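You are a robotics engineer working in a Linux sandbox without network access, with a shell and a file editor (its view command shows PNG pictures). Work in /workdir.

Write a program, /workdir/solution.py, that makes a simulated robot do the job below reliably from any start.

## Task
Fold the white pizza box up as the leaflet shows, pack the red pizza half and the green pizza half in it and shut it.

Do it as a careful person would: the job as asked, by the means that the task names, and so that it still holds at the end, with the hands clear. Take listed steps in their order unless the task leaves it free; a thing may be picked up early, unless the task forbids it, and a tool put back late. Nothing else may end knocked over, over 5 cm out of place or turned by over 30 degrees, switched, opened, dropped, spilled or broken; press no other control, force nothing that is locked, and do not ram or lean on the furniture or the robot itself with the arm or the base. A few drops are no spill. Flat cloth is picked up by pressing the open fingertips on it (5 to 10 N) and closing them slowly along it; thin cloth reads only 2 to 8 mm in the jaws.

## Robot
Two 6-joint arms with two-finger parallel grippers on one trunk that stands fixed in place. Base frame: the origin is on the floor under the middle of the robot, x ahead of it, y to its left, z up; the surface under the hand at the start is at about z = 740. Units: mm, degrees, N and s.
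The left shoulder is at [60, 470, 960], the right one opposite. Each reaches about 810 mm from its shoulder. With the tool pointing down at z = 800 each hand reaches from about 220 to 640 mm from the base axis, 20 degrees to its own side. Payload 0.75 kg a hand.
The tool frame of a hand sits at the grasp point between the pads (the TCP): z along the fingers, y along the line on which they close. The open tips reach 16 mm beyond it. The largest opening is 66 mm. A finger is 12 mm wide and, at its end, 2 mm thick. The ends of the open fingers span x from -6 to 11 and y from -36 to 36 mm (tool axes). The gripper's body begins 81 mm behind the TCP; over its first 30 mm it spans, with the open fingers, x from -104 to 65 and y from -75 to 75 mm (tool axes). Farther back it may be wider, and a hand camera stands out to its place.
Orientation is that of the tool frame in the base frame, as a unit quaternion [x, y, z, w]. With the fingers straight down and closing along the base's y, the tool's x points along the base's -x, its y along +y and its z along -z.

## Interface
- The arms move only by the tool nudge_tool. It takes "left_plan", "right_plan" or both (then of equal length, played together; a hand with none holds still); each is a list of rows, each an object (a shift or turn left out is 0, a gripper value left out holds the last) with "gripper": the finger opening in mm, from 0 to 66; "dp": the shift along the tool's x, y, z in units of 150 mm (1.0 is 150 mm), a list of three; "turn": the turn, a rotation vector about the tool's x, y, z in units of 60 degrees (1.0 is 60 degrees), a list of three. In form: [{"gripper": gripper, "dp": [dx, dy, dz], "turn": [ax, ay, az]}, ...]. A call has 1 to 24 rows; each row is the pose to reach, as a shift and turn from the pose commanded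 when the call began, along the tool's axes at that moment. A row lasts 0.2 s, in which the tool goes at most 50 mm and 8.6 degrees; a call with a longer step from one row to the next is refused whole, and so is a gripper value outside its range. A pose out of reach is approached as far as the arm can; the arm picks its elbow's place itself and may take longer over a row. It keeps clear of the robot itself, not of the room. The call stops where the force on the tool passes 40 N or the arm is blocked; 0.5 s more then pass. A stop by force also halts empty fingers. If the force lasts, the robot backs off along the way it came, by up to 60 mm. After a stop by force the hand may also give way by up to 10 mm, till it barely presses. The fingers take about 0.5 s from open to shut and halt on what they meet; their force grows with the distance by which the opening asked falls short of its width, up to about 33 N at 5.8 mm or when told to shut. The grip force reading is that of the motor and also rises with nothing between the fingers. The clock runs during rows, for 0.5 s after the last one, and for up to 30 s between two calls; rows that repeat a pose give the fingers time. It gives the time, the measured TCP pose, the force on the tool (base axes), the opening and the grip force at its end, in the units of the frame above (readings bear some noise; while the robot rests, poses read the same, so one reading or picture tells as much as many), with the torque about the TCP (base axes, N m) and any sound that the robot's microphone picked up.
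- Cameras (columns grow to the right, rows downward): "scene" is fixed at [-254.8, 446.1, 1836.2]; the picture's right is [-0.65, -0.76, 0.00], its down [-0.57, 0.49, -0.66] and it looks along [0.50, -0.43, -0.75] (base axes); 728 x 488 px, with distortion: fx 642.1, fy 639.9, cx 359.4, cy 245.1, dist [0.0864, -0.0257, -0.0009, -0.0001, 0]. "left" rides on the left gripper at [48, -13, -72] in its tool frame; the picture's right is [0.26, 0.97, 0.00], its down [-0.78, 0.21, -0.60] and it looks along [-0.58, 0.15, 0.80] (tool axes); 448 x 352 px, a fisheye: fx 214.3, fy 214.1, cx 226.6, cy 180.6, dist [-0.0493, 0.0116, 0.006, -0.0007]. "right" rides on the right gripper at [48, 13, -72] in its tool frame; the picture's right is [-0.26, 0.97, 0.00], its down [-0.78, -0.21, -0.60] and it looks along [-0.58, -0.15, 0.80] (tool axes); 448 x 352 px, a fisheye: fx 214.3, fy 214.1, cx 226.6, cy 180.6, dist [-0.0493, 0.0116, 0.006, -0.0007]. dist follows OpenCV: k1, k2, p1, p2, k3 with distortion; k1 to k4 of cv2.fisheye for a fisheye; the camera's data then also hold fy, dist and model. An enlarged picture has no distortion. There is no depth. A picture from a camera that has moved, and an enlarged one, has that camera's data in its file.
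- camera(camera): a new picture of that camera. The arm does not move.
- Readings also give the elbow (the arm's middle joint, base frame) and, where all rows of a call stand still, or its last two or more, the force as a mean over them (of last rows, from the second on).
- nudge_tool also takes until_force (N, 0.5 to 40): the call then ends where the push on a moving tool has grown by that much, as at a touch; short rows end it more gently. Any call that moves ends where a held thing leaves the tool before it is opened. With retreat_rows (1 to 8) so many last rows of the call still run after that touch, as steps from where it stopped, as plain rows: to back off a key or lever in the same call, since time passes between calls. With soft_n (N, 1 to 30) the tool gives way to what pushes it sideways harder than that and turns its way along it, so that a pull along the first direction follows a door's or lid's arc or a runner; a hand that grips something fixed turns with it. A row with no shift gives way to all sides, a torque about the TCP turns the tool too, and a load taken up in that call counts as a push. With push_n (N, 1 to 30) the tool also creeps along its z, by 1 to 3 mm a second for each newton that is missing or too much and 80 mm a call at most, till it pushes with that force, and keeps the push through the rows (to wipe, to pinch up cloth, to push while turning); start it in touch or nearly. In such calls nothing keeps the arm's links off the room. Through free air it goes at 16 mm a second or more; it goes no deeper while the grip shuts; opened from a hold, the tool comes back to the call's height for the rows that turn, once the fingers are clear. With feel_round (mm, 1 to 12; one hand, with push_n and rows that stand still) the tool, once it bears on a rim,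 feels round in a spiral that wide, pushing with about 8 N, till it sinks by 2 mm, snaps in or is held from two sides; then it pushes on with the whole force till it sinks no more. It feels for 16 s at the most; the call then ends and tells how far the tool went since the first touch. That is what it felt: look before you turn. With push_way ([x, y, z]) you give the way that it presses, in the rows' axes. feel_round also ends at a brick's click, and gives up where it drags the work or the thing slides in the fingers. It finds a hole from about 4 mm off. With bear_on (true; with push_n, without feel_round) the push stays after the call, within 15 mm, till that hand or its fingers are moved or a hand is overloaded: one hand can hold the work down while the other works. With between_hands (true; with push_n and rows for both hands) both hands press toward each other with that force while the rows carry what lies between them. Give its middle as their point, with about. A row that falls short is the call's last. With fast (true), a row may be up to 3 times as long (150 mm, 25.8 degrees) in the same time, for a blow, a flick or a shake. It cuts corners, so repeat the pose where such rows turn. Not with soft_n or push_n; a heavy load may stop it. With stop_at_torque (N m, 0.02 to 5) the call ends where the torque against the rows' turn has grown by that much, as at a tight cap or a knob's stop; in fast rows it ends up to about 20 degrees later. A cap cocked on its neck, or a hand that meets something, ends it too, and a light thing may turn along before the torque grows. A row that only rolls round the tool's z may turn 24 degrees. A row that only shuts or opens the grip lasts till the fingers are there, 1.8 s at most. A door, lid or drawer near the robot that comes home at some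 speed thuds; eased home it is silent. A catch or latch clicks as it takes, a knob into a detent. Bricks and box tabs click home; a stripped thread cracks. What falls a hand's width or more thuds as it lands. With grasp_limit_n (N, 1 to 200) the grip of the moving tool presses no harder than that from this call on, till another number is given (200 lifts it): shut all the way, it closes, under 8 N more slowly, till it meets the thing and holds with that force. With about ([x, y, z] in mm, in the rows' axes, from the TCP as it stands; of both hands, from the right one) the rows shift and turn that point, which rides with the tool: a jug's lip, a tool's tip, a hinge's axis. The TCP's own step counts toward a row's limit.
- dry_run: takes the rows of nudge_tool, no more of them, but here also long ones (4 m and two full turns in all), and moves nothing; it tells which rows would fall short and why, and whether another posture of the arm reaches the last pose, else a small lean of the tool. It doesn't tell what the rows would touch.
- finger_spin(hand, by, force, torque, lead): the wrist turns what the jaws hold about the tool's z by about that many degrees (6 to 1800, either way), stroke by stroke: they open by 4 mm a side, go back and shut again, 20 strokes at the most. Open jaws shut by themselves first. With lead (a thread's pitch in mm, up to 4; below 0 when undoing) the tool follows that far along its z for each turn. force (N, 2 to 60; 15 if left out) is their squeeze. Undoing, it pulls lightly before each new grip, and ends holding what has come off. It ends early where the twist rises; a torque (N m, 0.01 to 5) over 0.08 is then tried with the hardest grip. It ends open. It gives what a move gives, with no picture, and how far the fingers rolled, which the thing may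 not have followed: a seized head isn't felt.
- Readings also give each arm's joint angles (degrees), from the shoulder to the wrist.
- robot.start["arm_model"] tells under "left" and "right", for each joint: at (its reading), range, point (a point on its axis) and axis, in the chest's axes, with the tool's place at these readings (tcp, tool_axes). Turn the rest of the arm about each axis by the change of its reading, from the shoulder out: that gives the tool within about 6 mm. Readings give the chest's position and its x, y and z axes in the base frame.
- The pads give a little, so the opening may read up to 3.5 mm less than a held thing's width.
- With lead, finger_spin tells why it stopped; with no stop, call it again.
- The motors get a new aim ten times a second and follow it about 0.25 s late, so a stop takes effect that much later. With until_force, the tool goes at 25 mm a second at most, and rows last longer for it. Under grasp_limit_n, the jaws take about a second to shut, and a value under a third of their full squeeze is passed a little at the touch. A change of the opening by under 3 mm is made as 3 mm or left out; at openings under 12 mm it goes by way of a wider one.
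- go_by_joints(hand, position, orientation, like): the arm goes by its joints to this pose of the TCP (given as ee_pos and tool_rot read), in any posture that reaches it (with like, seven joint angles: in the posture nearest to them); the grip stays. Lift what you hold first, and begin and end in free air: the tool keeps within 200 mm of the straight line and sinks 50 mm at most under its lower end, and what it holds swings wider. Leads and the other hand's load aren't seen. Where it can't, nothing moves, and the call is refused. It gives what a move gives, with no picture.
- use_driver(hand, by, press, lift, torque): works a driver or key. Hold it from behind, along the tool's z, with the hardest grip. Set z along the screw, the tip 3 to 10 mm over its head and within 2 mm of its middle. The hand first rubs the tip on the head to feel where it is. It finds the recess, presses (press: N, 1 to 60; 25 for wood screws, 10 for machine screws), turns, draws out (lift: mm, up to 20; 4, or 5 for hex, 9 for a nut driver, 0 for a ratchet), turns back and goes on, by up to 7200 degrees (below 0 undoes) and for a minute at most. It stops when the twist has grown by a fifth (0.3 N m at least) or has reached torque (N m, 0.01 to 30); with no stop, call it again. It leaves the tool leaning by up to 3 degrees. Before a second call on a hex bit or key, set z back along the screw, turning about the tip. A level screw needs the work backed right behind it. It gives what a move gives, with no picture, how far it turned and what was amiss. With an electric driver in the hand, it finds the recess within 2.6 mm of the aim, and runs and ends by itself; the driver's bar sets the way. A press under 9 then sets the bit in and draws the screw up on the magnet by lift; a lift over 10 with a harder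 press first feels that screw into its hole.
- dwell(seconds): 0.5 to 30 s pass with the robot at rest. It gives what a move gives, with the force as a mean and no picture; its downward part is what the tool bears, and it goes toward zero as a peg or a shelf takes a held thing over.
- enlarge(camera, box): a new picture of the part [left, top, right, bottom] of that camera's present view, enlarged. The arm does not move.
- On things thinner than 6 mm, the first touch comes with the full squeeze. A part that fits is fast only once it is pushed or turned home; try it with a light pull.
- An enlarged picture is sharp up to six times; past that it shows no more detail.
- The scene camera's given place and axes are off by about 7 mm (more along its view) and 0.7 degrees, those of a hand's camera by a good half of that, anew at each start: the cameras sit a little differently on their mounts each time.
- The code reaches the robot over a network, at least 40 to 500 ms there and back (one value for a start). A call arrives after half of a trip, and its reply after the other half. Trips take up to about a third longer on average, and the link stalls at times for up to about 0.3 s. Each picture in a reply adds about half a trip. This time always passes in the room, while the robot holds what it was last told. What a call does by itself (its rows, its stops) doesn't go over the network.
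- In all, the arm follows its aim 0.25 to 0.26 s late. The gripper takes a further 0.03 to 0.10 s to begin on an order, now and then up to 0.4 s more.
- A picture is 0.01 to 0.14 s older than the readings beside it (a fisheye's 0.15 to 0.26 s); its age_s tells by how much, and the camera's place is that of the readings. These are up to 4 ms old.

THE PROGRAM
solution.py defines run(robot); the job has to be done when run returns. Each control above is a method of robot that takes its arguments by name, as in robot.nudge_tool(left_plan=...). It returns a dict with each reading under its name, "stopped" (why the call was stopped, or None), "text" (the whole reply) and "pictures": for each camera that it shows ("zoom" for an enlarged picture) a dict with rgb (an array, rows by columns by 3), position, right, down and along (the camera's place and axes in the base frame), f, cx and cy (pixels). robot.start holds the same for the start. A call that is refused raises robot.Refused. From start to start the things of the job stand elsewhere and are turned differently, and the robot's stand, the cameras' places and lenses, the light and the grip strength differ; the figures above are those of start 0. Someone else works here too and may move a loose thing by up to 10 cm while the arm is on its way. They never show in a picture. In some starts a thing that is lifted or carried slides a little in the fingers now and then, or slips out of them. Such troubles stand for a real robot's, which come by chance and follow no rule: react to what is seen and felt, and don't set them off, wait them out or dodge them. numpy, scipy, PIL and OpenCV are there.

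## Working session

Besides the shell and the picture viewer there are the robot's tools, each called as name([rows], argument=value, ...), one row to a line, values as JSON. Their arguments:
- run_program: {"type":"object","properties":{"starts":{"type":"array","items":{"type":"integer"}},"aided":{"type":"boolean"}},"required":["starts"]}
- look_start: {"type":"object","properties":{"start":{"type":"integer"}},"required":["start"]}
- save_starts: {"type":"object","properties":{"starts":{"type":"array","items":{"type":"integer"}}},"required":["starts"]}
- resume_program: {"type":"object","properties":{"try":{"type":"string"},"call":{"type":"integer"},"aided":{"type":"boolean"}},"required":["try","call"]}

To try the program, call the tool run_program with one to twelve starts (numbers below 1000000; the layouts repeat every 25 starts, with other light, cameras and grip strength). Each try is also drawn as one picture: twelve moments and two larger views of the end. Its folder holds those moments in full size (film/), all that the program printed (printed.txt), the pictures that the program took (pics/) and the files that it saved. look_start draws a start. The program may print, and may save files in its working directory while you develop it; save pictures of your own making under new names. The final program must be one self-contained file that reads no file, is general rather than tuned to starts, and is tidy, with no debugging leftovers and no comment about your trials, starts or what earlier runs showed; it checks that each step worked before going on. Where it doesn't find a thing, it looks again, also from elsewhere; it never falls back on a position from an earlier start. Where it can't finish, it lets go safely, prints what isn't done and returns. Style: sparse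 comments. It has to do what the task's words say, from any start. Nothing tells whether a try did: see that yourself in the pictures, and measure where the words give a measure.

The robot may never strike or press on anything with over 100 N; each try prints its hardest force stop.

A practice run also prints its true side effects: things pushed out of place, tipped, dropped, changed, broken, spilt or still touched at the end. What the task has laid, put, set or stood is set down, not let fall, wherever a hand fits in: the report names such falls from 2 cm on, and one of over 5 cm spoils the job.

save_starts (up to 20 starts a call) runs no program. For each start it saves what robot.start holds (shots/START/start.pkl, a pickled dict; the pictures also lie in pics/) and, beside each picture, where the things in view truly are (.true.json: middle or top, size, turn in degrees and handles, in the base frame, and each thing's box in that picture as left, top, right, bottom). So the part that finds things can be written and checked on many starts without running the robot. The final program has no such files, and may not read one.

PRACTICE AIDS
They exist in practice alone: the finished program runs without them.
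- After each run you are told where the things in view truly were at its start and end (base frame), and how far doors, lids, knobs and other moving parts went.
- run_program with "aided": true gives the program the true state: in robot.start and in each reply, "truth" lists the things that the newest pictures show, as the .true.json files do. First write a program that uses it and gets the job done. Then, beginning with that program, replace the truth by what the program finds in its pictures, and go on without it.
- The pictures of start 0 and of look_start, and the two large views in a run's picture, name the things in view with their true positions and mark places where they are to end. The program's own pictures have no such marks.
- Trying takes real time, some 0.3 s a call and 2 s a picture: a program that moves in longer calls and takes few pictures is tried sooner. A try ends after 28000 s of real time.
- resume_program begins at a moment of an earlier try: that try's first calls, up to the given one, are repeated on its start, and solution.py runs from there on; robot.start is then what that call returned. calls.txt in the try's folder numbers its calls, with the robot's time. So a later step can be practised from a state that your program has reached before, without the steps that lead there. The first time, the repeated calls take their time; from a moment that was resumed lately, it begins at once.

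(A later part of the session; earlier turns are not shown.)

View /workdir/runs/046_start9/film.png

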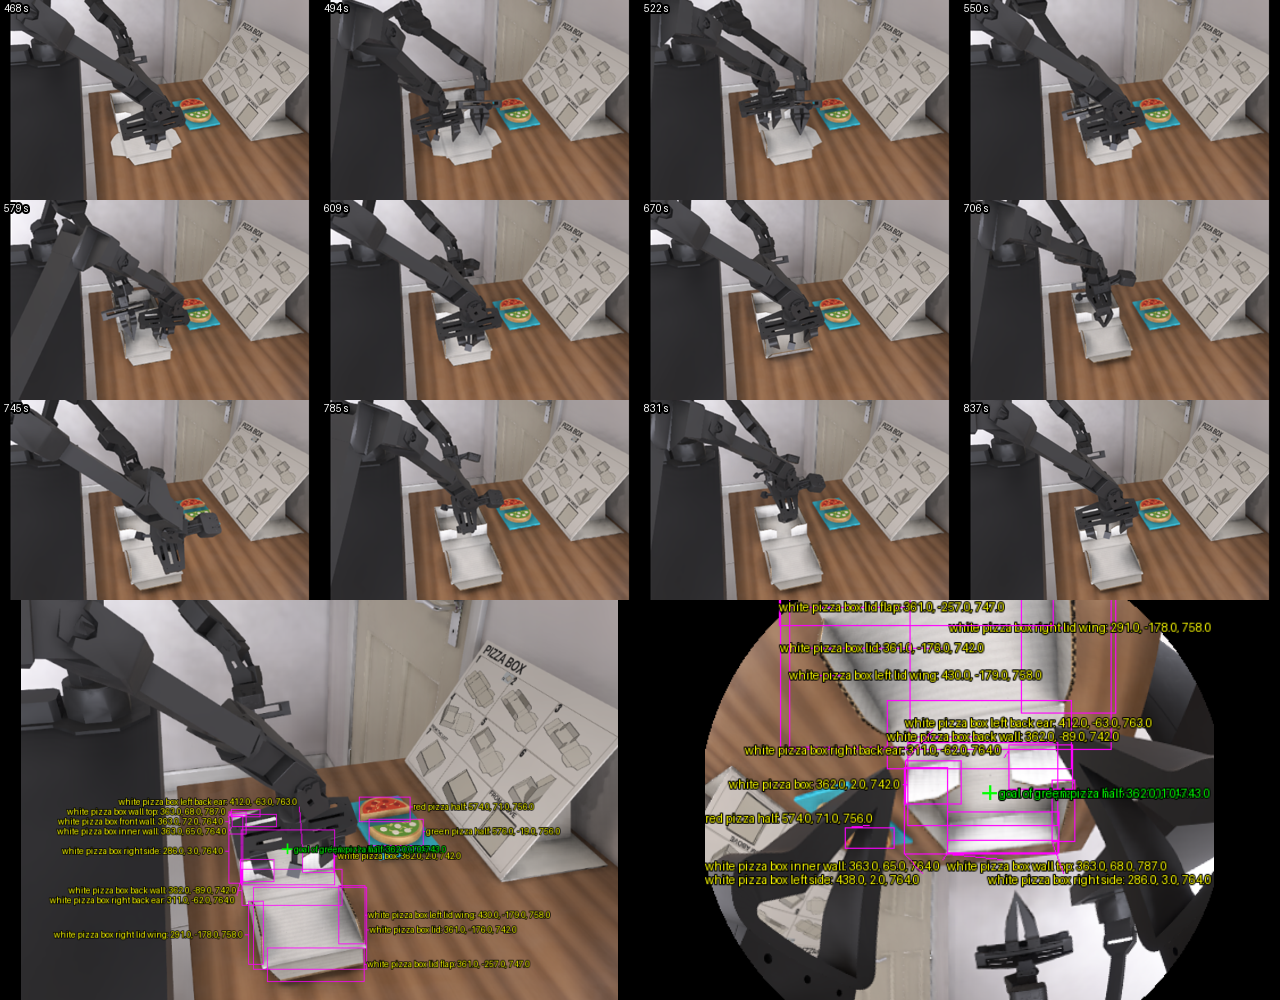

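```bash
cd /workdir && cat dev/head.py dev/model.py dev/arm.py
```

```text
"""Folds the pizza box as its leaflet shows, packs both pizza halves in it and shuts it."""
import cv2
import numpy as np
from scipy.ndimage import map_coordinates
from scipy.optimize import least_squares
from scipy.spatial.transform import Rotation

HANDS = ('left', 'right')
TABLE = 740.0
UP = np.array([0.0, 0.0, 1.0])


class Failed(Exception):
    pass


# ---------------------------------------------------------------- geometry
def unit(v):
    v = np.asarray(v, float)
    return v / np.linalg.norm(v, axis=-1, keepdims=True)


def rot(v):
    angle = np.sqrt(v[0] ** 2 + v[1] ** 2 + v[2] ** 2)
    if angle < 1e-12:
        return np.eye(3)
    x, y, z = v[0] / angle, v[1] / angle, v[2] / angle
    K = np.array([[0, -z, y], [z, 0, -x], [-y, x, 0]])
    return np.eye(3) + np.sin(angle) * K + (1 - np.cos(angle)) * K @ K


def rotvec(R):
    return Rotation.from_matrix(R).as_rotvec()


def pose(p, R):
    T = np.eye(4)
    T[:3, :3], T[:3, 3] = R, p
    return T


def inv(T):
    return pose(-T[:3, :3].T @ T[:3, 3], T[:3, :3].T)


def apply(T, points):
    return np.asarray(points, float) @ T[:3, :3].T + T[:3, 3]


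def small(x):
    """The pose of a shift in mm and a rotation vector in degrees."""
    return pose(x[:3], rot(np.radians(x[3:6])))


def gap(A, B):
    """Shift (mm) and turn (degrees) from A to B, in the outer axes."""
    return np.r_[B[:3, 3] - A[:3, 3], np.degrees(rotvec(B[:3, :3] @ A[:3, :3].T))]


def shifted(T, by):
    return pose(T[:3, 3] + by, T[:3, :3])


def blend(A, B, t):
    return pose(A[:3, 3] + (B[:3, 3] - A[:3, 3]) * t, A[:3, :3] @ rot(rotvec(A[:3, :3].T @ B[:3, :3]) * t))


def planar(x, y, yaw):
    return pose([x, y, TABLE], rot(UP * np.radians(yaw)))


def frame(z, y):
    z = unit(z)
    y = unit(np.asarray(y, float) - z * np.dot(y, z))
    return np.column_stack([np.cross(y, z), y, z])


def sind(a):
    return np.sin(np.radians(a))


def cosd(a):
    return np.cos(np.radians(a))


# ---------------------------------------------------------------- the box
# Box frame: origin on the table under the middle of the base, +Y to the front wall, +X to the left side.
CARD = 3.0


def mirrored(points):
    return [(-x, y) for x, y in points[::-1]]


def whole(half):
    return half + mirrored(half)


def blank_panels():
    """Name -> (parent, point on the crease, way from the crease into the panel, outline when flat)."""
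    panels = {
        'base': (None, (0, 0), (0, 0), whole([(76.5, -69), (76.5, 69)])),
        'front': ('base', (0, 69), (0, 1), whole([(76.5, 69), (77.8, 75), (77.8, 114)])),
        'top': ('front', (0, 114), (0, 1), whole([(73.5, 114), (73.5, 121)])),
        'inner': ('top', (0, 121), (0, 1), whole([(73.5, 121), (70.6, 164.3), (59, 164.3), (57, 167.3),
                                                  (26, 167.3), (24, 164.3)])),
        'back': ('base', (0, -69), (0, -1), whole([(76.5, -114), (76.5, -69)])),
        'lid': ('back', (0, -114), (0, -1), whole([(72.5, -242), (72.5, -114)])),
        'flap': ('lid', (0, -242), (0, -1), whole([(55.7, -278.7), (67, -242)])),
    }
    pairs = {
        'side': ('base', (76.5, 0), (1, 0), [(76.5, -66), (121.2, -66), (121.2, 66), (76.5, 66)]),
        'fear': ('side', (0, 66), (0, 1), [(79.6, 66), (119.5, 66), (119.5, 105), (109.5, 125), (79.6, 125)]),
        'bear': ('side', (0, -66), (0, -1), [(79.6, -117.6), (109.5, -117.6), (119.5, -98), (119.5, -66), (79.6, -66)]),
        'wing': ('lid', (72.2, 0), (1, 0), [(72.2, -235.3), (108.9, -221), (108.9, -160.6), (101.5, -146.5),
                                            (93.5, -134.5), (86.5, -126.5), (79, -122), (72.2, -120.8)]),
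    }
    for name, (parent, (x, y), (u, v), outline) in pairs.items():
        paired = parent == 'side'
        panels[name + 'L'] = (parent + 'L' * paired, (x, y), (u, v), outline)
        panels[name + 'R'] = (parent + 'R' * paired, (-x, y), (-u, v), mirrored(outline))
    return panels


PANELS = blank_panels()
NAMES = list(PANELS)
HINGES = NAMES[1:]
SLOTS = [[(x, 61), (x, 65.6), (x + 36, 65.6), (x + 36, 61)] for x in (-59.5, 23.5)]


def panel_poses(angles):
    """Each panel's map from the flat blank's middle plane to the box frame."""
    poses = {'base': pose([0, 0, CARD / 2], np.eye(3))}
    for name in HINGES:
        parent, (x, y), (u, v), _ = PANELS[name]
        R = rot(np.array([v, -u, 0.0]) * np.radians(angles.get(name, 0.0)))
        poses[name] = poses[parent] @ pose(np.array([x, y, 0.0]) - R @ [x, y, 0.0], R)
    return poses


def within(outline, xy):
    inside = np.zeros(len(xy), bool)
    for (x0, y0), (x1, y1) in zip(outline, outline[1:] + outline[:1]):
        if y0 != y1:
            inside ^= ((y0 > xy[:, 1]) != (y1 > xy[:, 1])) & (xy[:, 0] < x0 + (xy[:, 1] - y0) * (x1 - x0) / (y1 - y0))
    return inside


def edge_samples(spacing=4.0):
    """Points along all outlines: panel, place, outward normal and whether the edge is a crease."""
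    rows = []
    for k, name in enumerate(NAMES):
        for outline in [PANELS[name][3]] + (SLOTS if name == 'base' else []):
            for a, b in zip(outline, outline[1:] + outline[:1]):
                a, b = np.array(a, float), np.array(b, float)
                n = int(round(np.linalg.norm(b - a) / spacing))
                out = unit([b[1] - a[1], a[0] - b[0]])
                rows += [(k, *(a + (b - a) * (i + .5) / n), *out) for i in range(n)]
    rows = np.array(rows)
    beyond = rows[:, 1:3] + .8 * rows[:, 3:5]
    crease = np.any([within(PANELS[n][3], beyond) & (rows[:, 0] != k) for k, n in enumerate(NAMES)], axis=0)
    flat = np.zeros((len(rows), 1))
    return rows[:, 0].astype(int), np.hstack([rows[:, 1:3], flat]), np.hstack([rows[:, 3:5], flat]), crease


EDGE_PANEL, EDGE_AT, EDGE_OUT, EDGE_CREASE = edge_samples()


# ---------------------------------------------------------------- the arms
TIP = np.array([3.4, 0.0, 16.5])                        # middle of the shut fingertips, tool axes
FRICTION = np.array([.29, .58, .36, .13, .10, .27])     # degrees by which each joint trails its aim
SAG = np.array([0, .135, .135, 0, 0, 0])                # degrees per N m of the arm's own weight
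GIVE = np.array([.55, .27, .25, .6, .25, 3.0])          # degrees per N m of a load


def block(x, y, z):
    return np.array([(a, b, c) for a in x for b in y for c in z], float)


def hand_parts(width, side):
    """Convex hulls that cover the gripper, in tool axes."""
    finger = np.vstack([block((-1.6, 8.4), (0, 2.5), [16.5]), block((-25, 19), (5.5, 25), [-40]),
                        block((-27, 30), (7, 26), (-48, -60)), block((-20, 20), (7, 26), [-78])])
    finger[:, 1] += width / 2
    return [finger, finger * [1, -1, 1], block((-22, 22), (-75, 75), (-76, -106)),
            block((38, 66), (-13 * side - 14, -13 * side + 14), (-71, -95)), block((-36, 32), (-24, 24), (-100, -215)),
            np.vstack([block((-62, -100), (-23, 23), [-100]), block((-30, -114), (-23, 23), (-118, -142))])]


class Arm:
    """An arm's kinematics, with what has been learned of its joint offsets and its camera's mount."""

    def __init__(self, hand, start):
        model = start['arm_model'][hand]
        self.hand, self.side = hand, 1 if hand == 'left' else -1
        self.used = [k for k, axis in enumerate(model['axis']) if np.any(axis)]
        chest = pose(start['chest position'], np.array(start['chest axes']).T)
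        self.zero = np.array(model['at'])[self.used]
        self.limits = np.array(model['range'])[self.used]
        self.points = apply(chest, np.array(model['point'])[self.used])
        self.axes = unit(np.array(model['axis'])[self.used] @ chest[:3, :3].T)
        self.tool = chest @ pose(model['tcp'], Rotation.from_matrix(np.array(model['tool_axes']).T).as_matrix())
        self.offsets, self.base, self.mount, self.bias = np.zeros(6), np.zeros(3), np.zeros(6), np.zeros(6)
        self.update(start)
        self.aim, self.goal, self.push = self.read, self.read, np.zeros(3)

    def update(self, reply):
        self.read = pose(reply[self.hand + '_ee_pos'], Rotation.from_quat(reply[self.hand + '_tool_rot']).as_matrix())
        self.q = np.array(reply[self.hand + '_joint angles'])[self.used]
        self.width = reply[self.hand + '_width']
        self.force = np.array(reply[self.hand + '_force'])
        self.torque = np.array(reply[self.hand + '_torque'])

    def forward(self, q):
        """The tool's pose, each joint's axis and a point on it."""
        R, p = np.eye(3), np.zeros(3)
        axes, points = [], []
        for angle, axis, point in zip(np.radians(q - self.zero), self.axes, self.points):
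            axes.append(R @ axis)
            points.append(R @ point + p)
            R = R @ rot(axis * angle)
            p = points[-1] - R @ point
        return pose(p, R) @ self.tool, np.array(axes), np.array(points)

    def jacobian(self, q):
        T, axes, points = self.forward(q)
        return T, np.vstack([np.cross(axes, T[:3, 3] - points).T * np.pi / 180, axes.T])

    def solve(self, target, q):
        """Joint angles for a pose, found from q on, and how far they miss it."""
        weight = np.array([1, 1, 1, 4, 4, 4.0])
        for _ in range(40):
            T, J = self.jacobian(q)
            miss, J = gap(T, target) * weight, J * weight[:, None]
            step = np.linalg.solve(J.T @ J + .02 * np.eye(6), J.T @ miss)
            if abs(step).max() < .01:
                break
            q = np.clip(q + step * min(1, 12 / abs(step).max()), *self.limits.T)
        return q, np.linalg.norm(miss)

    def joints_for(self, target, q):
        """The joint readings at which the tool truly is at the target."""
        q, miss = self.solve(shifted(target, -self.base), q + self.offsets)
        return q - self.offsets, miss

    def error(self, q):
        """The map from where the tool is read to where it is."""
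        return shifted(self.forward(q + self.offsets)[0], self.base) @ inv(self.forward(q)[0])

    def sag(self, q):
        T, axes, points = self.forward(q)
        loads = [(8, 1, .4 * points[1] + .6 * points[2]), (7, 2, .45 * points[2] + .55 * points[4]),
                 (8, 5, apply(T, [-10, 0, -120]))]
        torque = [sum(w * axes[j] @ np.cross(at - points[j], UP) for w, k, at in loads if k >= j) for j in range(6)]
        return SAG * torque / 1000 + self.bias

    def strain(self, q, push):
        """How far the joints' aims must lie ahead for the fingertips to push with that force."""
        T, axes, points = self.forward(q)
        return GIVE * (np.cross(axes, apply(T, TIP) - points) @ push) / 1000

    @property
    def true(self):
        return self.error(self.q) @ self.read

    @property
    def tip(self):
        return apply(self.true, TIP)

    def parts(self, q=None, width=None):
        """Convex hulls that cover the gripper and the links, in the base frame."""
        T, _, points = self.forward((self.q if q is None else q) + self.offsets)
        hulls = [apply(T, part) for part in hand_parts(self.width if width is None else width, self.side)]
        cube = block((-1, 1), (-1, 1), (-1, 1))
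        for a, b, radius in ((1, 2, 42), (2, 4, 32)):
            hulls.append(np.vstack([points[a] + radius * cube, points[b] + radius * cube]))
        return [hull + self.base for hull in hulls]


def tool_at(point, R, finger=0.0):
    """The tool's pose that puts a fingertip (so far along the tool's y from the middle) at a point."""
    return pose(point - R @ (TIP + [0, finger, 0]), R)


class Robot:
    """Moves the hands to true poses, making up for the joints' offsets, sag and friction."""

    def __init__(self, robot):
        self.robot = robot
        self.arms = {hand: Arm(hand, robot.start) for hand in HANDS}
        self.left, self.right = self.arms.values()
        self.heard = ''

    def call(self, name, **arguments):
        reply = self.last = getattr(self.robot, name)(**arguments)
        if 'left_ee_pos' in reply:
            for arm in self.arms.values():
                arm.update(reply)
        self.heard += str(reply.get('heard', ''))
        return reply

    def other(self, arm):
        return self.right if arm is self.left else self.left

    def swing(self, arm, target):
        """A long way through free air; it also makes the commanded pose known again."""
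        q, _ = arm.joints_for(target, posture(arm, target))
        aim = arm.forward(q + arm.sag(q))[0]
        self.call('go_by_joints', hand=arm.hand, position=aim[:3, 3].tolist(), like=np.insert(q, 2, 0).tolist(),
                  orientation=Rotation.from_matrix(aim[:3, :3]).as_quat().tolist())
        arm.aim, arm.goal = aim, target

    def aims(self, arm, poses, pushes):
        """Poses to command so that the tool passes through the given ones with the given pushes."""
        q = arm.solve(arm.read, arm.q)[0]
        last = q + arm.strain(q, arm.push)
        way = np.clip((arm.solve(arm.aim, q)[0] - last - arm.sag(q)) / FRICTION, -1, 1)
        aims = []
        for target, push in zip(poses, pushes):
            q, miss = arm.joints_for(target, q)
            if miss > 3:
                raise Failed(f'the {arm.hand} hand does not reach {target[:3, 3].round()}')
            ahead = q + arm.strain(q, push)
            way, last = np.clip(way + (ahead - last) / .07, -1, 1), ahead
            aims.append(arm.forward(ahead + arm.sag(q) + FRICTION * way)[0])
        return aims

    def move(self, paths, grip=None, step=30.0, rest=0, **options):
        """Takes each arm of paths through its poses, or pairs of pose and push. Tells whether it got there."""
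        paths = {arm: [p if isinstance(p, tuple) else (p, np.zeros(3)) for p in (path if isinstance(path, list) else [path])]
                 for arm, path in paths.items()}
        poses, pushes = {arm: [] for arm in paths}, {arm: [] for arm in paths}
        last = {arm: (arm.goal, arm.push) for arm in paths}
        for k in range(max(map(len, paths.values()))):
            ahead = {arm: path[min(k, len(path) - 1)] for arm, path in paths.items()}
            gaps = np.array([np.r_[gap(last[arm][0], ahead[arm][0]), ahead[arm][1] - last[arm][1]] for arm in paths])
            count = int((np.linalg.norm(gaps.reshape(-1, 3, 3), axis=2) / [step, 5.5, 4]).max()) + 1
            for arm in paths:
                for t in np.arange(1, count + 1) / count:
                    poses[arm].append(blend(last[arm][0], ahead[arm][0], t))
                    pushes[arm].append(last[arm][1] * (1 - t) + np.multiply(ahead[arm][1], t))
            last = {arm: (T, np.asarray(push, float)) for arm, (T, push) in ahead.items()}
        aims = {arm: self.aims(arm, poses[arm], pushes[arm]) for arm in paths}
        aims = {arm: aim + aim[-1:] * rest for arm, aim in aims.items()}
        for first in range(0, len(aims[next(iter(aims))]), 24):
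            plans = {}
            for arm in paths:
                steps = [inv(arm.aim) @ aim for aim in aims[arm][first:first + 24]]
                rows = [{'dp': (D[:3, 3] / 150).tolist(), 'turn': (np.degrees(rotvec(D[:3, :3])) / 60).tolist()}
                        for D in steps]
                if grip and arm in grip:
                    rows[0]['gripper'] = float(grip[arm])
                plans[arm.hand + '_plan'] = rows
            reply = self.call('nudge_tool', **plans, **options)
            if reply['stopped']:
                print('stopped:', reply['stopped'])
                for arm in paths:
                    arm.aim, arm.goal, arm.push = arm.read, arm.true, np.zeros(3)
                return False
            for arm in paths:
                arm.aim = aims[arm][first:first + 24][-1]
        for arm in paths:
            arm.goal, arm.push = last[arm]
        return True

    def reach(self, paths, grip=None, within=1.2, **options):
        """A move through free air that is corrected till the fingertips are where they should be."""
        for attempt in range(4):
            before = {arm: arm.q for arm in paths}
            if not self.move(paths, grip, **options):
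                return False
            off = {}
            for arm in paths:
                q = arm.solve(arm.read, arm.q)[0]
                wanted = arm.joints_for(arm.goal, q)[0]
                moved = abs(q - before[arm]) > .15
                arm.bias += np.clip(wanted - q, -.4, .4) * np.where(moved, .5, .35) * [1, 1, 1, .5, 1, .5]
                arm.bias = np.clip(arm.bias, -1.5, 1.5)
                off[arm] = np.linalg.norm(arm.tip - apply(arm.goal, TIP))
            paths, grip = {arm: arm.goal for arm in paths if off[arm] > within}, None
            if not paths:
                break
        return True


def posture(arm, target):
    """A first guess of the joint angles for a pose, with the elbow up and the wrist bent downward."""
    wrist = apply(target, [0, 0, -200]) - arm.points[1]
    q = np.array([-arm.side * np.degrees(np.arctan2(wrist[1], wrist[0])), 20, 100, 0, 50, 0])
    guesses = [arm.solve(target, q + [0, 0, 0, 0, 0, roll]) for roll in (0, -100, 100)]
    return min(guesses, key=lambda g: g[1] + 5 * (g[0][4] < 0) + abs(g[0][5]) / 100)[0]
```

```bash
cd /workdir && cat dev/vision.py dev/cal.py dev/dbg.py dev/lab.py dev/e13.py mk fake.py
```

```text
# ---------------------------------------------------------------- pictures
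def sample(image, uv):
    return map_coordinates(image, [uv[..., 1], uv[..., 0]], order=1, mode='nearest')


class View:
    """A picture, its camera's pose, and the pixels that the robot itself hides."""

    def __init__(self, picture, place=None, slack=(7.0, .7)):
        self.data, self.slack = picture, slack
        self.rgb = picture['rgb'].astype(np.float32)
        axes = np.array([picture['right'], picture['down'], picture['along']]).T
        self.given = pose(picture['position'], Rotation.from_matrix(axes).as_matrix())
        self.pose = self.given if place is None else place @ self.given
        self.pale = cv2.GaussianBlur(self.rgb.min(axis=2), (0, 0), .7) + 12
        self.height, self.width = self.pale.shape
        self.hidden = np.zeros(self.pale.shape, np.uint8)
        if picture.get('model') == 'fisheye':
            rows, columns = np.indices(self.pale.shape)
            self.hidden[np.hypot(columns - picture['cx'], rows - picture['cy']) > 1.0 * picture['f']] = 1

    def project(self, points, at=None):
        data, at = self.data, self.pose if at is None else at
        x, y, z = np.moveaxis((points - at[:3, 3]) @ at[:3, :3], -1, 0)
        if data.get('model') == 'fisheye':
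            r = np.hypot(x, y) + 1e-9
            angle = np.arctan2(r, z)
            scale = angle * np.polyval([*data['dist'][::-1], 1], np.minimum(angle, 1.3) ** 2) / r
            x, y = x * scale, y * scale
        else:
            x, y = x / np.maximum(z, 1), y / np.maximum(z, 1)
            if data.get('model') == 'radial':
                k1, k2, p1, p2, k3 = data['dist']
                r2 = np.minimum(x * x + y * y, 1.5)
                scale = 1 + r2 * (k1 + r2 * (k2 + r2 * k3))
                x, y = (x * scale + 2 * p1 * x * y + p2 * (r2 + 2 * x * x),
                        y * scale + 2 * p2 * x * y + p1 * (r2 + 2 * y * y))
        return np.stack([data['f'] * x + data['cx'], data.get('fy', data['f']) * y + data['cy']], -1)

    def hide(self, hulls, margin=3):
        mask = np.zeros_like(self.hidden)
        for hull in hulls:
            points = np.vstack([t * hull[:, None] + (1 - t) * hull for t in (.25, .5)]).reshape(-1, 3)
            ahead = unit(points - self.pose[:3, 3]) @ self.pose[:3, 2] > .15
            if ahead.sum() > 2:
                cv2.fillConvexPoly(mask, cv2.convexHull(self.project(points[ahead]).round().astype(np.int32)), 1)
        self.hidden |= cv2.dilate(mask, np.ones((2 * margin + 1,) * 2, np.uint8))

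    def shows(self, uv):
        u, v = np.moveaxis(uv.round().astype(int), -1, 0)
        inside = (u > 2) & (u < self.width - 3) & (v > 2) & (v < self.height - 3)
        return inside & (self.hidden[v.clip(0, self.height - 1), u.clip(0, self.width - 1)] == 0)

    def normals(self, points, along, out, at=None):
        """The pixels of edge points and the edges' outward normals in the picture."""
        uv = self.project(points, at)
        n = unit(self.project(points + .3 * along, at) - uv + 1e-9)[:, ::-1] * [1, -1]
        return uv, n * np.sign(((self.project(points + .3 * out, at) - uv) * n).sum(1))[:, None]


def find_edges(image, uv, n, reach, either=False):
    """How far out along each normal the picture falls from bright to dark, and how steeply."""
    s = np.arange(-reach - 1, reach + 1.1, .5)
    profile = sample(image, uv[:, None] + s[:, None] * n[:, None])
    fall = (profile[:, :-2] - profile[:, 2:]) / np.maximum(profile[:, :-2], profile[:, 2:]) ** .5
    fall = fall / profile.max(1)[:, None] ** .5
    fall = np.where(np.reshape(either, (-1, 1)), abs(fall), fall)
    s = s[1:-1]
    k = np.argmax(np.minimum(fall, .25 + .3 * fall) * np.exp(-.7 * (s / reach) ** 2), 1).clip(1, len(s) - 2)
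    a, b, c = (fall[np.arange(len(k)), k + i] for i in (-1, 0, 1))
    return s[k] + .5 * np.clip(.5 * (a - c) / np.minimum(a - 2 * b + c, -1e-6), -1, 1), b


def finger_edges(width):
    """Points on the fingers' outline as their own camera sees it, with tangents and outward ways."""
    lines = [((-1.4, 0, 16.5), (8.2, 0, 16.5), 8, (0, -1, 1)), ((-1.4, 0, 16.5), (-13.8, 3.4, -18.5), 14, (-1, -1, 0)),
             ((8.2, 2.8, 16.5), (14.3, 15.5, -13.5), 14, (1, 1, .3))]
    rows = np.array([(np.add(a, np.subtract(b, a) * t) + [0, width / 2, 0], unit(np.subtract(b, a)), out)
                     for a, b, count, out in lines for t in np.linspace(.12, .88, count)])
    return np.moveaxis(np.vstack([rows, rows * [1, -1, 1]]), 1, 0)


def fit_mount(view, arm):
    """How the hand camera sits on its mount, from the fingers' outline: estimate and information matrix."""
    points, along, out = finger_edges(arm.width)
    mount = inv(arm.read) @ view.given
    dark = 1000 / (cv2.GaussianBlur(view.rgb.max(axis=2), (0, 0), .6) + 25)
    coarse = np.log(cv2.GaussianBlur(dark, (0, 0), 1.5))
    shifts = np.stack(np.meshgrid(*[np.arange(-24, 25, 2)] * 2), -1).reshape(-1, 1, 2)
    options = []
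    for depth in range(-15, 16, 3):
        uv, n = view.normals(points, along, out, mount @ small([0, 0, depth, 0, 0, 0]))
        score = np.clip(sample(coarse, uv + shifts - 3 * n) - sample(coarse, uv + shifts + 3 * n), -.3, .4).sum(1)
        options.append((score.max(), [*(-.47 * shifts[score.argmax(), 0]), depth, 0, 0, 0]))
    x = np.array(max(options)[1], float)
    bright = -1000 / dark
    prior = np.diag(1 / MOUNT_SPREAD ** 2)
    for reach in (6, 4, 3, 2, 2):
        uv, n = view.normals(points, along, out, mount @ small(x))
        d, strength = find_edges(bright - bright.min() + 20, uv, n, reach)
        J = np.stack([((view.project(points, mount @ small(x + .01 * e)) - uv) * n).sum(1) / .01 for e in np.eye(6)], 1)
        w = (strength > .02) / (1 + (d / (.25 * reach)) ** 2)
        information = J.T @ (J * w[:, None])
        x = x + np.linalg.solve(information + prior, J.T @ (w * d) - prior @ x)
    return x, information


MOUNT_SPREAD = np.array([3, 3, 6, .25, .25, .25])


class Box:
    """Where the box stands and how far each crease is folded, in degrees."""

    def __init__(self, place, angles=None):
        self.pose = place
        self.angles = dict.fromkeys(HINGES, 0.0) | (angles or {})

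    def copy(self, **angles):
        return Box(self.pose.copy(), self.angles | angles)

    def panels(self):
        return {name: self.pose @ T for name, T in panel_poses(self.angles).items()}

    def at(self, name, x, y, inside=0.0):
        """Where a point of the flat blank is now, in the box frame."""
        return apply(panel_poses(self.angles)[name], [x, y, inside])

    def covers(self, eye, points, panels, own, nearer):
        """Whether the sight line to each point meets another panel, before the point or anywhere."""
        met = np.zeros(len(points), bool)
        for k, name in enumerate(NAMES):
            local = inv(panels[name])
            e, p = apply(local, eye), apply(local, points)
            face = np.sign(e[2]) * CARD / 2
            t = (e[2] - face) / np.where(abs(e[2] - p[:, 2]) < 1e-6, 1e-6, e[2] - p[:, 2])
            test = np.flatnonzero((t > 0) & (own != k) & ~met & ((t < .995) | (not nearer)))
            met[test] = within(PANELS[name][3], (e + t[test, None] * (p[test] - e))[:, :2])
        return met

    def edges(self, view):
        """The edge points that a view should show: panel, place, pixel, normal, and whether card lies behind."""
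        panels, eye = self.panels(), view.pose[:3, 3]
        T = np.array([panels[name] for name in NAMES])[EDGE_PANEL]
        points = np.einsum('nij,nj->ni', T[:, :3, :3], EDGE_AT) + T[:, :3, 3]
        out, normal = np.einsum('nij,nj->ni', T[:, :3, :3], EDGE_OUT), T[:, :3, 2]
        along, sight = np.cross(normal, out), unit(eye - points)
        facing = (normal * sight).sum(1)
        aside = unit(np.cross(along, sight))
        aside *= np.sign((aside * out).sum(1))[:, None]
        points = points + CARD / 2 * np.where(EDGE_CREASE[:, None], aside, normal * np.sign(facing)[:, None])
        uv, n = view.normals(points, along, out)
        keep = view.shows(uv) & (abs(facing) > .12) & ((points - eye) @ view.pose[:3, 2] > 10)
        own, points, uv, n, aside, out, sight, crease = (
            a[keep] for a in (EDGE_PANEL, points, uv, n, aside, out, sight, EDGE_CREASE))
        pixel = np.linalg.norm(points - eye, axis=1)[:, None] / view.data['f']
        backed = self.covers(eye, points + aside * (.5 + pixel), panels, own, False)
        keep = ~self.covers(eye, points - aside * pixel, panels, own, True) & ~(backed & crease)
        keep &= ~self.covers(eye, points + aside * .3, panels, own, True)
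        faint = backed & (CARD * (out * sight).sum(1) < .7 * pixel[:, 0])
        return own[keep], points[keep], uv[keep], n[keep], faint[keep]


def lineage(name):
    return [] if name == 'base' else [name] + lineage(PANELS[name][0])


MOVES = np.array([[hinge in lineage(name) for hinge in HINGES] for name in NAMES])


def fit_box(box, views, spread, reaches=(8, 6, 4, 3, 2, 2)):
    """Fits the box and the cameras to the pictures' edges.

    spread says how unsure the box is: 'shift', 'turn', 'lift', 'tilt' and the creases by name.
    Gives each view's share of matching edge points and the information matrix of all unknowns.
    """
    loose = [spread.get(k, .01) for k in ('shift', 'shift', 'lift', 'tilt', 'tilt', 'turn', *HINGES)]
    size = len(loose)
    prior = np.diag(1 / np.r_[loose, np.repeat([view.slack for view in views], 3)] ** 2)
    x = np.zeros(len(prior))
    for reach in reaches:
        panels = box.panels()
        creases = [(panels[h][:3, :3] @ [PANELS[h][2][1], -PANELS[h][2][0], 0], apply(panels[h], [*PANELS[h][1], 0]))
                   for h in HINGES]
        rows, found, weights, owners = [], [], [], []
        for k, view in enumerate(views):
            own, points, uv, n, faint = box.edges(view)
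            zoom = max(1.0, view.data['f'] / np.linalg.norm(box.pose[:3, 3] - view.pose[:3, 3]) / 1.3)
            d, strength = find_edges(view.pale, uv, n, round(reach * zoom), faint)
            G = np.stack([((view.project(points + .1 * e) - uv) * n).sum(1) / .1 for e in np.eye(3)], 1)
            J = np.zeros((len(d), len(x)))
            J[:, :3], J[:, 3:6] = G, np.radians(np.cross(points - box.pose[:3, 3], G))
            for j, (axis, origin) in enumerate(creases):
                J[:, 6 + j] = MOVES[own, j] * np.radians(np.cross(points - origin, G) @ axis)
            J[:, size + 6 * k:size + 6 * k + 6] = -np.hstack([G, np.radians(np.cross(points - view.pose[:3, 3], G))])
            good = (strength * zoom ** .5 > np.where(faint, .03, .06)) & view.shows(uv + d[:, None] * n)
            rows.append(J / zoom), found.append(d / zoom), weights.append(good * np.where(faint, .3, 1.0))
            owners.append(np.c_[own, np.full(len(d), k), faint])
        J, d, weight, step = np.vstack(rows), np.concatenate(found), np.concatenate(weights), np.zeros(len(x))
        for _ in range(4):
            w = weight / (1 + ((d - J @ step) / (.22 * reach)) ** 2)
            information = J.T @ (J * w[:, None])
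            step = np.linalg.solve(information + prior, J.T @ (w * d) - prior @ x)
        x += step
        box.pose = pose(box.pose[:3, 3] + step[:3], rot(np.radians(step[3:6])) @ box.pose[:3, :3])
        for name, change in zip(HINGES, step[6:size]):
            box.angles[name] += change
        for view, change in zip(views, step[size:].reshape(-1, 6)):
            view.pose = pose(view.pose[:3, 3] + change[:3], rot(np.radians(change[3:])) @ view.pose[:3, :3])
    return Fit(np.vstack(owners), (weight > 0) & (abs(d - J @ step) < 1.0), information, prior)


class Fit:
    def __init__(self, owners, matches, information, prior):
        self.panel, self.view, self.clear = owners[:, 0], owners[:, 1], owners[:, 2] == 0
        self.matches, self.information = matches, information
        self.spread = dict(zip(['x', 'y', 'z', 'roll', 'pitch', 'turn'] + HINGES,
                               np.sqrt(np.diag(np.linalg.inv(information + prior)))))

    def share(self, *names):
        """The share of the clear edge points of these panels that the pictures bear out, and their number."""
        chosen = self.clear & np.isin(self.panel, [NAMES.index(name) for name in names or NAMES])
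        return self.matches[chosen].sum() / max(chosen.sum(), 1), chosen.sum()


def aim_camera(box, view, span=7):
    """Turns the camera of a view, by up to span degrees, till the box's edges fall on the picture's."""
    _, points, uv, n, faint = box.edges(view)
    points, n = points[~faint], n[~faint]
    coarse = np.log(cv2.GaussianBlur(view.pale, (0, 0), 2))
    grid = np.arange(-span, span + .1)
    poses = [view.pose @ small([0, 0, 0, a, b, c]) for a in grid for b in grid for c in (-.6 * span, 0, .6 * span)]
    uv = np.array([view.project(points, at) for at in poses])
    score = np.clip(sample(coarse, uv - 3 * n) - sample(coarse, uv + 3 * n), 0, .6) * view.shows(uv)
    view.pose = poses[score.sum(1).argmax()]


# ---------------------------------------------------------------- looking
def hand_view(bot, arm, slack=(.7, .2)):
    picture = bot.call('camera', camera=arm.hand)['pictures'][arm.hand]
    view = View(picture, arm.error(arm.q), slack)
    view.pose = view.pose @ small(arm.mount)
    view.hide(arm.parts()[:3] + bot.other(arm).parts())
    return view


def tilted(lean, y):
    """Tool axes with the fingers leaning by these angles toward x and y, and closing along about y."""
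    return frame([np.tan(np.radians(lean[0])), np.tan(np.radians(lean[1])), -1], y)


def calibrate(bot, box):
    """Learns both arms' offsets from pictures of the flat blank, taken in several postures."""
    seen = {arm: [] for arm in bot.arms.values()}
    mounts = {arm: [] for arm in seen}
    for lean_x, lean_y, roll, x, y, height in ((5, 20, 45, -20, 130, 140), (-15, 30, 85, 0, 120, 95),
                                               (25, 25, 10, -30, 120, 80), (5, 28, 125, 20, 115, 85),
                                               (0, 8, 80, -30, 125, 60)):
        targets = {arm: tool_at(box.pose[:3, 3] + box.pose[:3, :3] @ [x, arm.side * y - 50, height],
                                tilted((lean_x, -arm.side * lean_y), [arm.side * sind(roll), cosd(roll), 0]))
                   for arm in seen}
        bot.move(targets, rest=2)
        for arm in seen:
            view = hand_view(bot, arm, slack=(15, 4))
            mounts[arm].append(fit_mount(view, arm))
            aim_camera(box, view)
            fit = fit_box(box.copy(), [view], {}, (10, 8, 6, 4, 3, 2, 2))
            print(arm.hand, fit.share(), mounts[arm][-1][0])
            if fit.share()[0] > .6 and fit.share()[1] > 100:
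                seen[arm].append((arm.q, view.given, view.pose, fit.information[-6:, -6:]))
    arms = list(seen)
    spread = np.r_[20, 20, 3, np.tile(np.r_[1, .4, .5, 2.5, 2, 2.5, 2.5, 2.5, 2.5, MOUNT_SPREAD], 2)]
    floor = np.diag(np.repeat([.4, .1], 3) ** 2)

    def misfits(x):
        moved = box.pose @ small([x[0], x[1], 0, 0, 0, x[2]]) @ inv(box.pose)
        out = [x / spread]
        for arm, values in zip(arms, x[3:].reshape(2, -1)):
            arm.offsets, arm.base, arm.mount = np.split(values, [6, 9])
            for q, given, found, information in seen[arm]:
                miss = gap(arm.error(q) @ given @ small(arm.mount), moved @ found)
                out.append(np.linalg.solve(np.linalg.cholesky(np.linalg.inv(information + 1e-3 * np.eye(6)) + floor), miss))
            for mount, information in mounts[arm]:
                out.append(np.linalg.cholesky(information / len(mounts[arm]) + 1e-3 * np.eye(6)).T @ (arm.mount - mount))
        return np.concatenate(out)

    result = least_squares(misfits, np.zeros(len(spread)), loss='soft_l1', f_scale=2)
    print('calibration', np.sqrt(np.mean(misfits(result.x) ** 2)), result.x)
    box.pose = box.pose @ small([result.x[0], result.x[1], 0, 0, 0, result.x[2]])
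    for arm in arms:
        arm.goal = arm.true


import pickle
np.set_printoptions(precision=1, suppress=True, linewidth=220)
SHORT={'lid':'lid','right lid wing':'wingR','left lid wing':'wingL','inner wall':'inner','wall top':'top','lid flap':'flap','front wall':'front','back wall':'back','right back ear':'bearR','left back ear':'bearL','right front ear':'fearR','left front ear':'fearL','left side':'sideL','right side':'sideR'}
def truth_box(tr,box=None):
    box=box.copy() if box else Box(np.eye(4)); box.known=[]
    for x in tr or []:
        if x['name']=='white pizza box':
            box.pose=planar(*x['centre'][:2],x['yaw']-180); box.tilt=x['tilt']; box.z=x['centre'][2]; box.known.append('base')
        elif x['name'][16:] in SHORT and 'now' in x: box.angles[SHORT[x['name'][16:]]]=x['now']; box.known.append(SHORT[x['name'][16:]])
    return box
def overlay(view,box,name,scale=2):
    im=cv2.resize(view.rgb.astype(np.uint8)[...,::-1],None,fx=scale,fy=scale,interpolation=cv2.INTER_CUBIC)
    c,_=cv2.findContours(cv2.resize(view.hidden,None,fx=scale,fy=scale),cv2.RETR_LIST,cv2.CHAIN_APPROX_SIMPLE); cv2.drawContours(im,c,-1,(255,120,0),1)
    own,_,uv,n,faint=box.edges(view)
    for p,f in zip(uv,faint): cv2.circle(im,tuple(int(round(v)) for v in (p+.5)*scale-.5),1,(0,140,255) if f else (0,255,0),-1)
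    if name: cv2.imwrite(name,im)
    return im
def save_state(bot,**k):
    return dict(arms={h:{n:getattr(a,n) for n in ('offsets','base','mount','bias','aim','goal','zero','limits','points','axes','tool','used')} for h,a in bot.arms.items()},**k)
import base64
STATE=None
def checkpoint(name,bot,box,**k):
    r=bot.call('dwell',seconds=.5)
    pickle.dump(dict(clock=r['clock'],arms={h:a.__dict__ for h,a in bot.arms.items()},box=(box.pose,box.angles),frame=bot.frame,**k),open(f'ck_{name}.pkl','wb'))
def restore(robot):
    s=pickle.loads(base64.b64decode(STATE)); bot=Robot.__new__(Robot); bot.robot=robot; bot.heard=''; bot.arms={}
    for h in HANDS:
        a=Arm.__new__(Arm); a.__dict__=dict(push=np.zeros(3))|s['arms'][h]; bot.arms[h]=a
    bot.left,bot.right=bot.arms.values()
    return bot,Box(*s['box']),s
def tell(bot,box,label='',look=None):
    r=bot.call('camera',camera=look) if look else bot.last
    t=truth_box(r.get('truth'),box)
    rel=inv(box.pose)@shifted(t.pose,getattr(bot,'frame',0))
    print(label,'| box',rel[:2,3],'%.0f'%np.degrees(np.arctan2(rel[1,0],rel[0,0])),*(['tilt',t.tilt,'z',t.z] if getattr(t,'tilt',0) else []),' '.join(f'{n}={t.angles[n]:.1f}' for n in HINGES if n in t.known and abs(t.angles[n])>.9 and (abs(t.angles[n]-box.angles[n])>.6 or label[:1]=='!')),
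          *([f'| {a.hand[0]} {apply(inv(box.pose),a.tip)} F{(box.pose[:3,:3].T@a.force).round()} w{a.width:.0f}' for a in bot.arms.values()] if label[-1:]=='+' else []),bot.heard)
    bot.heard=''
    return t
from scipy.optimize import nnls
def hull_gap(A,B):
    if (np.maximum(A.min(0)-B.max(0),B.min(0)-A.max(0))>60).any(): return 60.
    D=(A[:,None]-B).reshape(-1,3)
    w,r=nnls(np.vstack([D.T,np.full(len(D),1e3)]),np.r_[0,0,0,1e3])
    return float(np.linalg.norm(D.T@w/w.sum()))
PARTS=['f+','f-','rail','cam','body','dummy']
def hands_gap(TL,wl,TR,wr):
    return min((hull_gap(apply(TL,a),apply(TR,b)),PARTS[i],PARTS[j]) for i,a in enumerate(hand_parts(wl,1)) for j,b in enumerate(hand_parts(wr,-1)))
_move=Robot.move
def checked_move(self,paths,grip=None,**k):
    n=max(len(p) if isinstance(p,list) else 1 for p in paths.values()); worst=(99,)
    for i in range(n):
        T={}
        for a in self.arms.values():
            p=paths.get(a,a.goal); p=p[min(i,len(p)-1)] if isinstance(p,list) else p
            T[a]=p[0] if isinstance(p,tuple) else p
        w={a:(grip or {}).get(a,a.width) for a in T}
        worst=min(worst,hands_gap(T[self.left],w[self.left],T[self.right],w[self.right]),*[surround(T[a],w[a],a.side) for a in paths])
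    if worst[0]<1: print('  !! close %.0f %s %s'%worst)
    return _move(self,paths,grip,**k)
Robot.move=checked_move
PLATFORM=block((-200,182),(-700,700),(790,835))
def slabs(box):
    P=box.panels()
    return {n:apply(P[n],[(x,y,z) for x,y in PANELS[n][3] for z in (-1.5,1.5)]) for n in NAMES}
def surround(T,w,side,box=None,fingers=False):
    """Smallest gap of the hand's body to platform, table and (if given) box panels."""
    out=[]
    for i,h in enumerate(hand_parts(w,side)):
        h=apply(T,h); out.append((hull_gap(h,PLATFORM),PARTS[i],'platform'))
        if i>1: out.append((h[:,2].min()-TABLE,PARTS[i],'table'))
        if box and (i>1 or fingers): out+=[(hull_gap(h,s),PARTS[i],n) for n,s in slabs(box).items()]
    return min(out)


def begin(robot):
    if STATE:
        bot,box,s=restore(robot); bot.frame=s.get('frame',np.array([6.2,-3,0])); bot.last=robot.start; job=Job(bot,box)
        if s.get('holder'): job.holder=(bot.arms[s['holder'][0]],*s['holder'][1:])
        return job
    bot=Robot(robot)
    box=truth_box(robot.start['truth'])
    for a in bot.arms.values(): bot.swing(a,tool_at(apply(box.pose,[-20,a.side*170-50,200]),tilted((0,-15*a.side),[a.side,1,0])))
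    calibrate(bot,box)
    bot.frame=box.pose[:3,3]-truth_box(robot.start['truth']).pose[:3,3]
    job=Job(bot,box); mark(job,'cal')
    return job
def mark(job,name):
    checkpoint(name,job.bot,job.box,holder=job.holder and (job.holder[0].hand,*job.holder[1:]))
def truth_look(self,label='',look=None):
    t=tell(self.bot,self.box,label,look)
    if 'base' in t.known: self.box.pose=shifted(t.pose,self.bot.frame)
    self.box.angles=t.angles
Job.look=truth_look
FAKE=False
def run(robot):
    job=begin(robot); bot=job.bot; L,R=bot.left,bot.right
    job.focus=-160; job.look('','right')
    job.fold_flap(); mark(job,'flap'); job.look('!','scene')
    job.raise_back(); job.release(); job.bot.move({R:shifted(R.goal,[0,-150,20])}); job.carry(planar(366,0,0)); mark(job,'back')
    job.shut(); job.focus=-20; job.home(); job.look('!','left')
#!/usr/bin/env python3
"""mk [@run/ck_name] parts...: builds solution.py"""
import sys,base64,py_compile,glob,pickle
args=sys.argv[1:]; ck=[a[1:] for a in args if a[0]=='@']; parts=[a for a in args if a[0]!='@']
text=''.join(open(f'/workdir/dev/{n}.py').read() for n in ['head','model','arm','vision','cal']+parts)
if ck:
    run,name=ck[0].split('/')
    f=glob.glob(f'/workdir/runs/{run}*/ck_{name}.pkl')[0]; raw=open(f,'rb').read()
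    text+=f"\nSTATE='{base64.b64encode(raw).decode()}'\n"
    clock=pickle.loads(raw)['clock']; d=f.rsplit('/',1)[0]
    calls=[l.split() for l in open(d+'/calls.txt')]
    print(d.split('/')[-1],[c for c in calls if len(c)>3 and c[3]=='dwell' and abs(float(c[1])-clock)<.35])
open('/workdir/solution.py','w').write(text); py_compile.compile('/workdir/solution.py')
"""Kinematic dry run of solution.py (needs an embedded checkpoint)."""
import sys,types,traceback
g={}; exec(compile(open('/workdir/solution.py').read(),'solution.py','exec'),g); globals().update(g)
def where():
    return '<'.join(f'{f.name}:{f.lineno}' for f in traceback.extract_stack()[::-1] if f.filename=='solution.py' and f.name not in('reach','work','hover','checked_move'))[:70]
def fmove(self,paths,grip=None,step=30.,rest=0,**o):
    paths={a:[p if isinstance(p,tuple) else (p,np.zeros(3)) for p in (v if isinstance(v,list) else [v])] for a,v in paths.items()}
    worst=(99,); notes=set()
    for a,w in (grip or {}).items(): a.width=w
    for k in range(max(map(len,paths.values()))):
        A={a:p[min(k,len(p)-1)] for a,p in paths.items()}
        n=int(max(max(np.linalg.norm(gap(a.goal,A[a][0])[:3])/25,np.linalg.norm(gap(a.goal,A[a][0])[3:])/8) for a in paths))+1
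        for t in np.arange(1,n+1)/n:
            for a in paths:
                T=blend(a.goal,A[a][0],t); q,miss=a.joints_for(T,a.q); a.q=q; a.read=a.aim=a.forward(q)[0]
                if miss>3: notes.add(f'{a.hand} MISS q={q.round()}') if not any('MISS' in s for s in notes) else 0
                if abs(q[4])<14: notes.add(f'{a.hand} q5 small')
                if q[2]<22: notes.add(f'{a.hand} stretched')
                if abs(q[5])>165 or abs(q[3])>165: notes.add(f'{a.hand} roll limit')
                worst=min(worst,surround(T,a.width,a.side,JOB[0].box if JOB else None))
            if k%2==0 or t<1 or k==max(map(len,paths.values()))-1:
                hl,hr=self.left.parts(),self.right.parts()
                worst=min(worst,min((hull_gap(x,y),(PARTS+['up','fore'])[i],(PARTS+['up','fore'])[j]) for i,x in enumerate(hl) for j,y in enumerate(hr)))
        for a in paths: a.goal,a.push=A[a][0],np.asarray(A[a][1],float)
    if worst[0]<8: notes.add('gap %.0f %s-%s'%worst)
    if notes: print('  **',where(),*notes)
    return True
JOB=[]
Robot.move=fmove
Robot.reach=lambda self,paths,grip=None,**k:fmove(self,paths,grip)
def fswing(self,arm,T):
    arm.q,miss=arm.joints_for(T,posture(arm,T)); arm.goal=T; arm.read=arm.aim=arm.forward(arm.q)[0]
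    if miss>3: print('  ** swing miss',where())
Robot.swing=fswing
Robot.call=lambda self,name,**k:dict(text='',stopped=None,clock=0)
def flook(self,*a,**k): JOB[:]=[self]
Job.look=flook
def fslide(self,target,*a):
    self.box.pose=target
if hasattr(Job,'slide') and 'slide' not in sys.argv: Job.slide=fslide
_init=Job.__init__
def init(self,*a,**k): _init(self,*a,**k); JOB[:]=[self]
Job.__init__=init
g['mark']=lambda job,name:print('mark',name); g['print']=lambda *a,**k:None
g['tell']=lambda bot,box,*a,**k:box
g['FAKE']=True
g['run'](types.SimpleNamespace(start={}))
```

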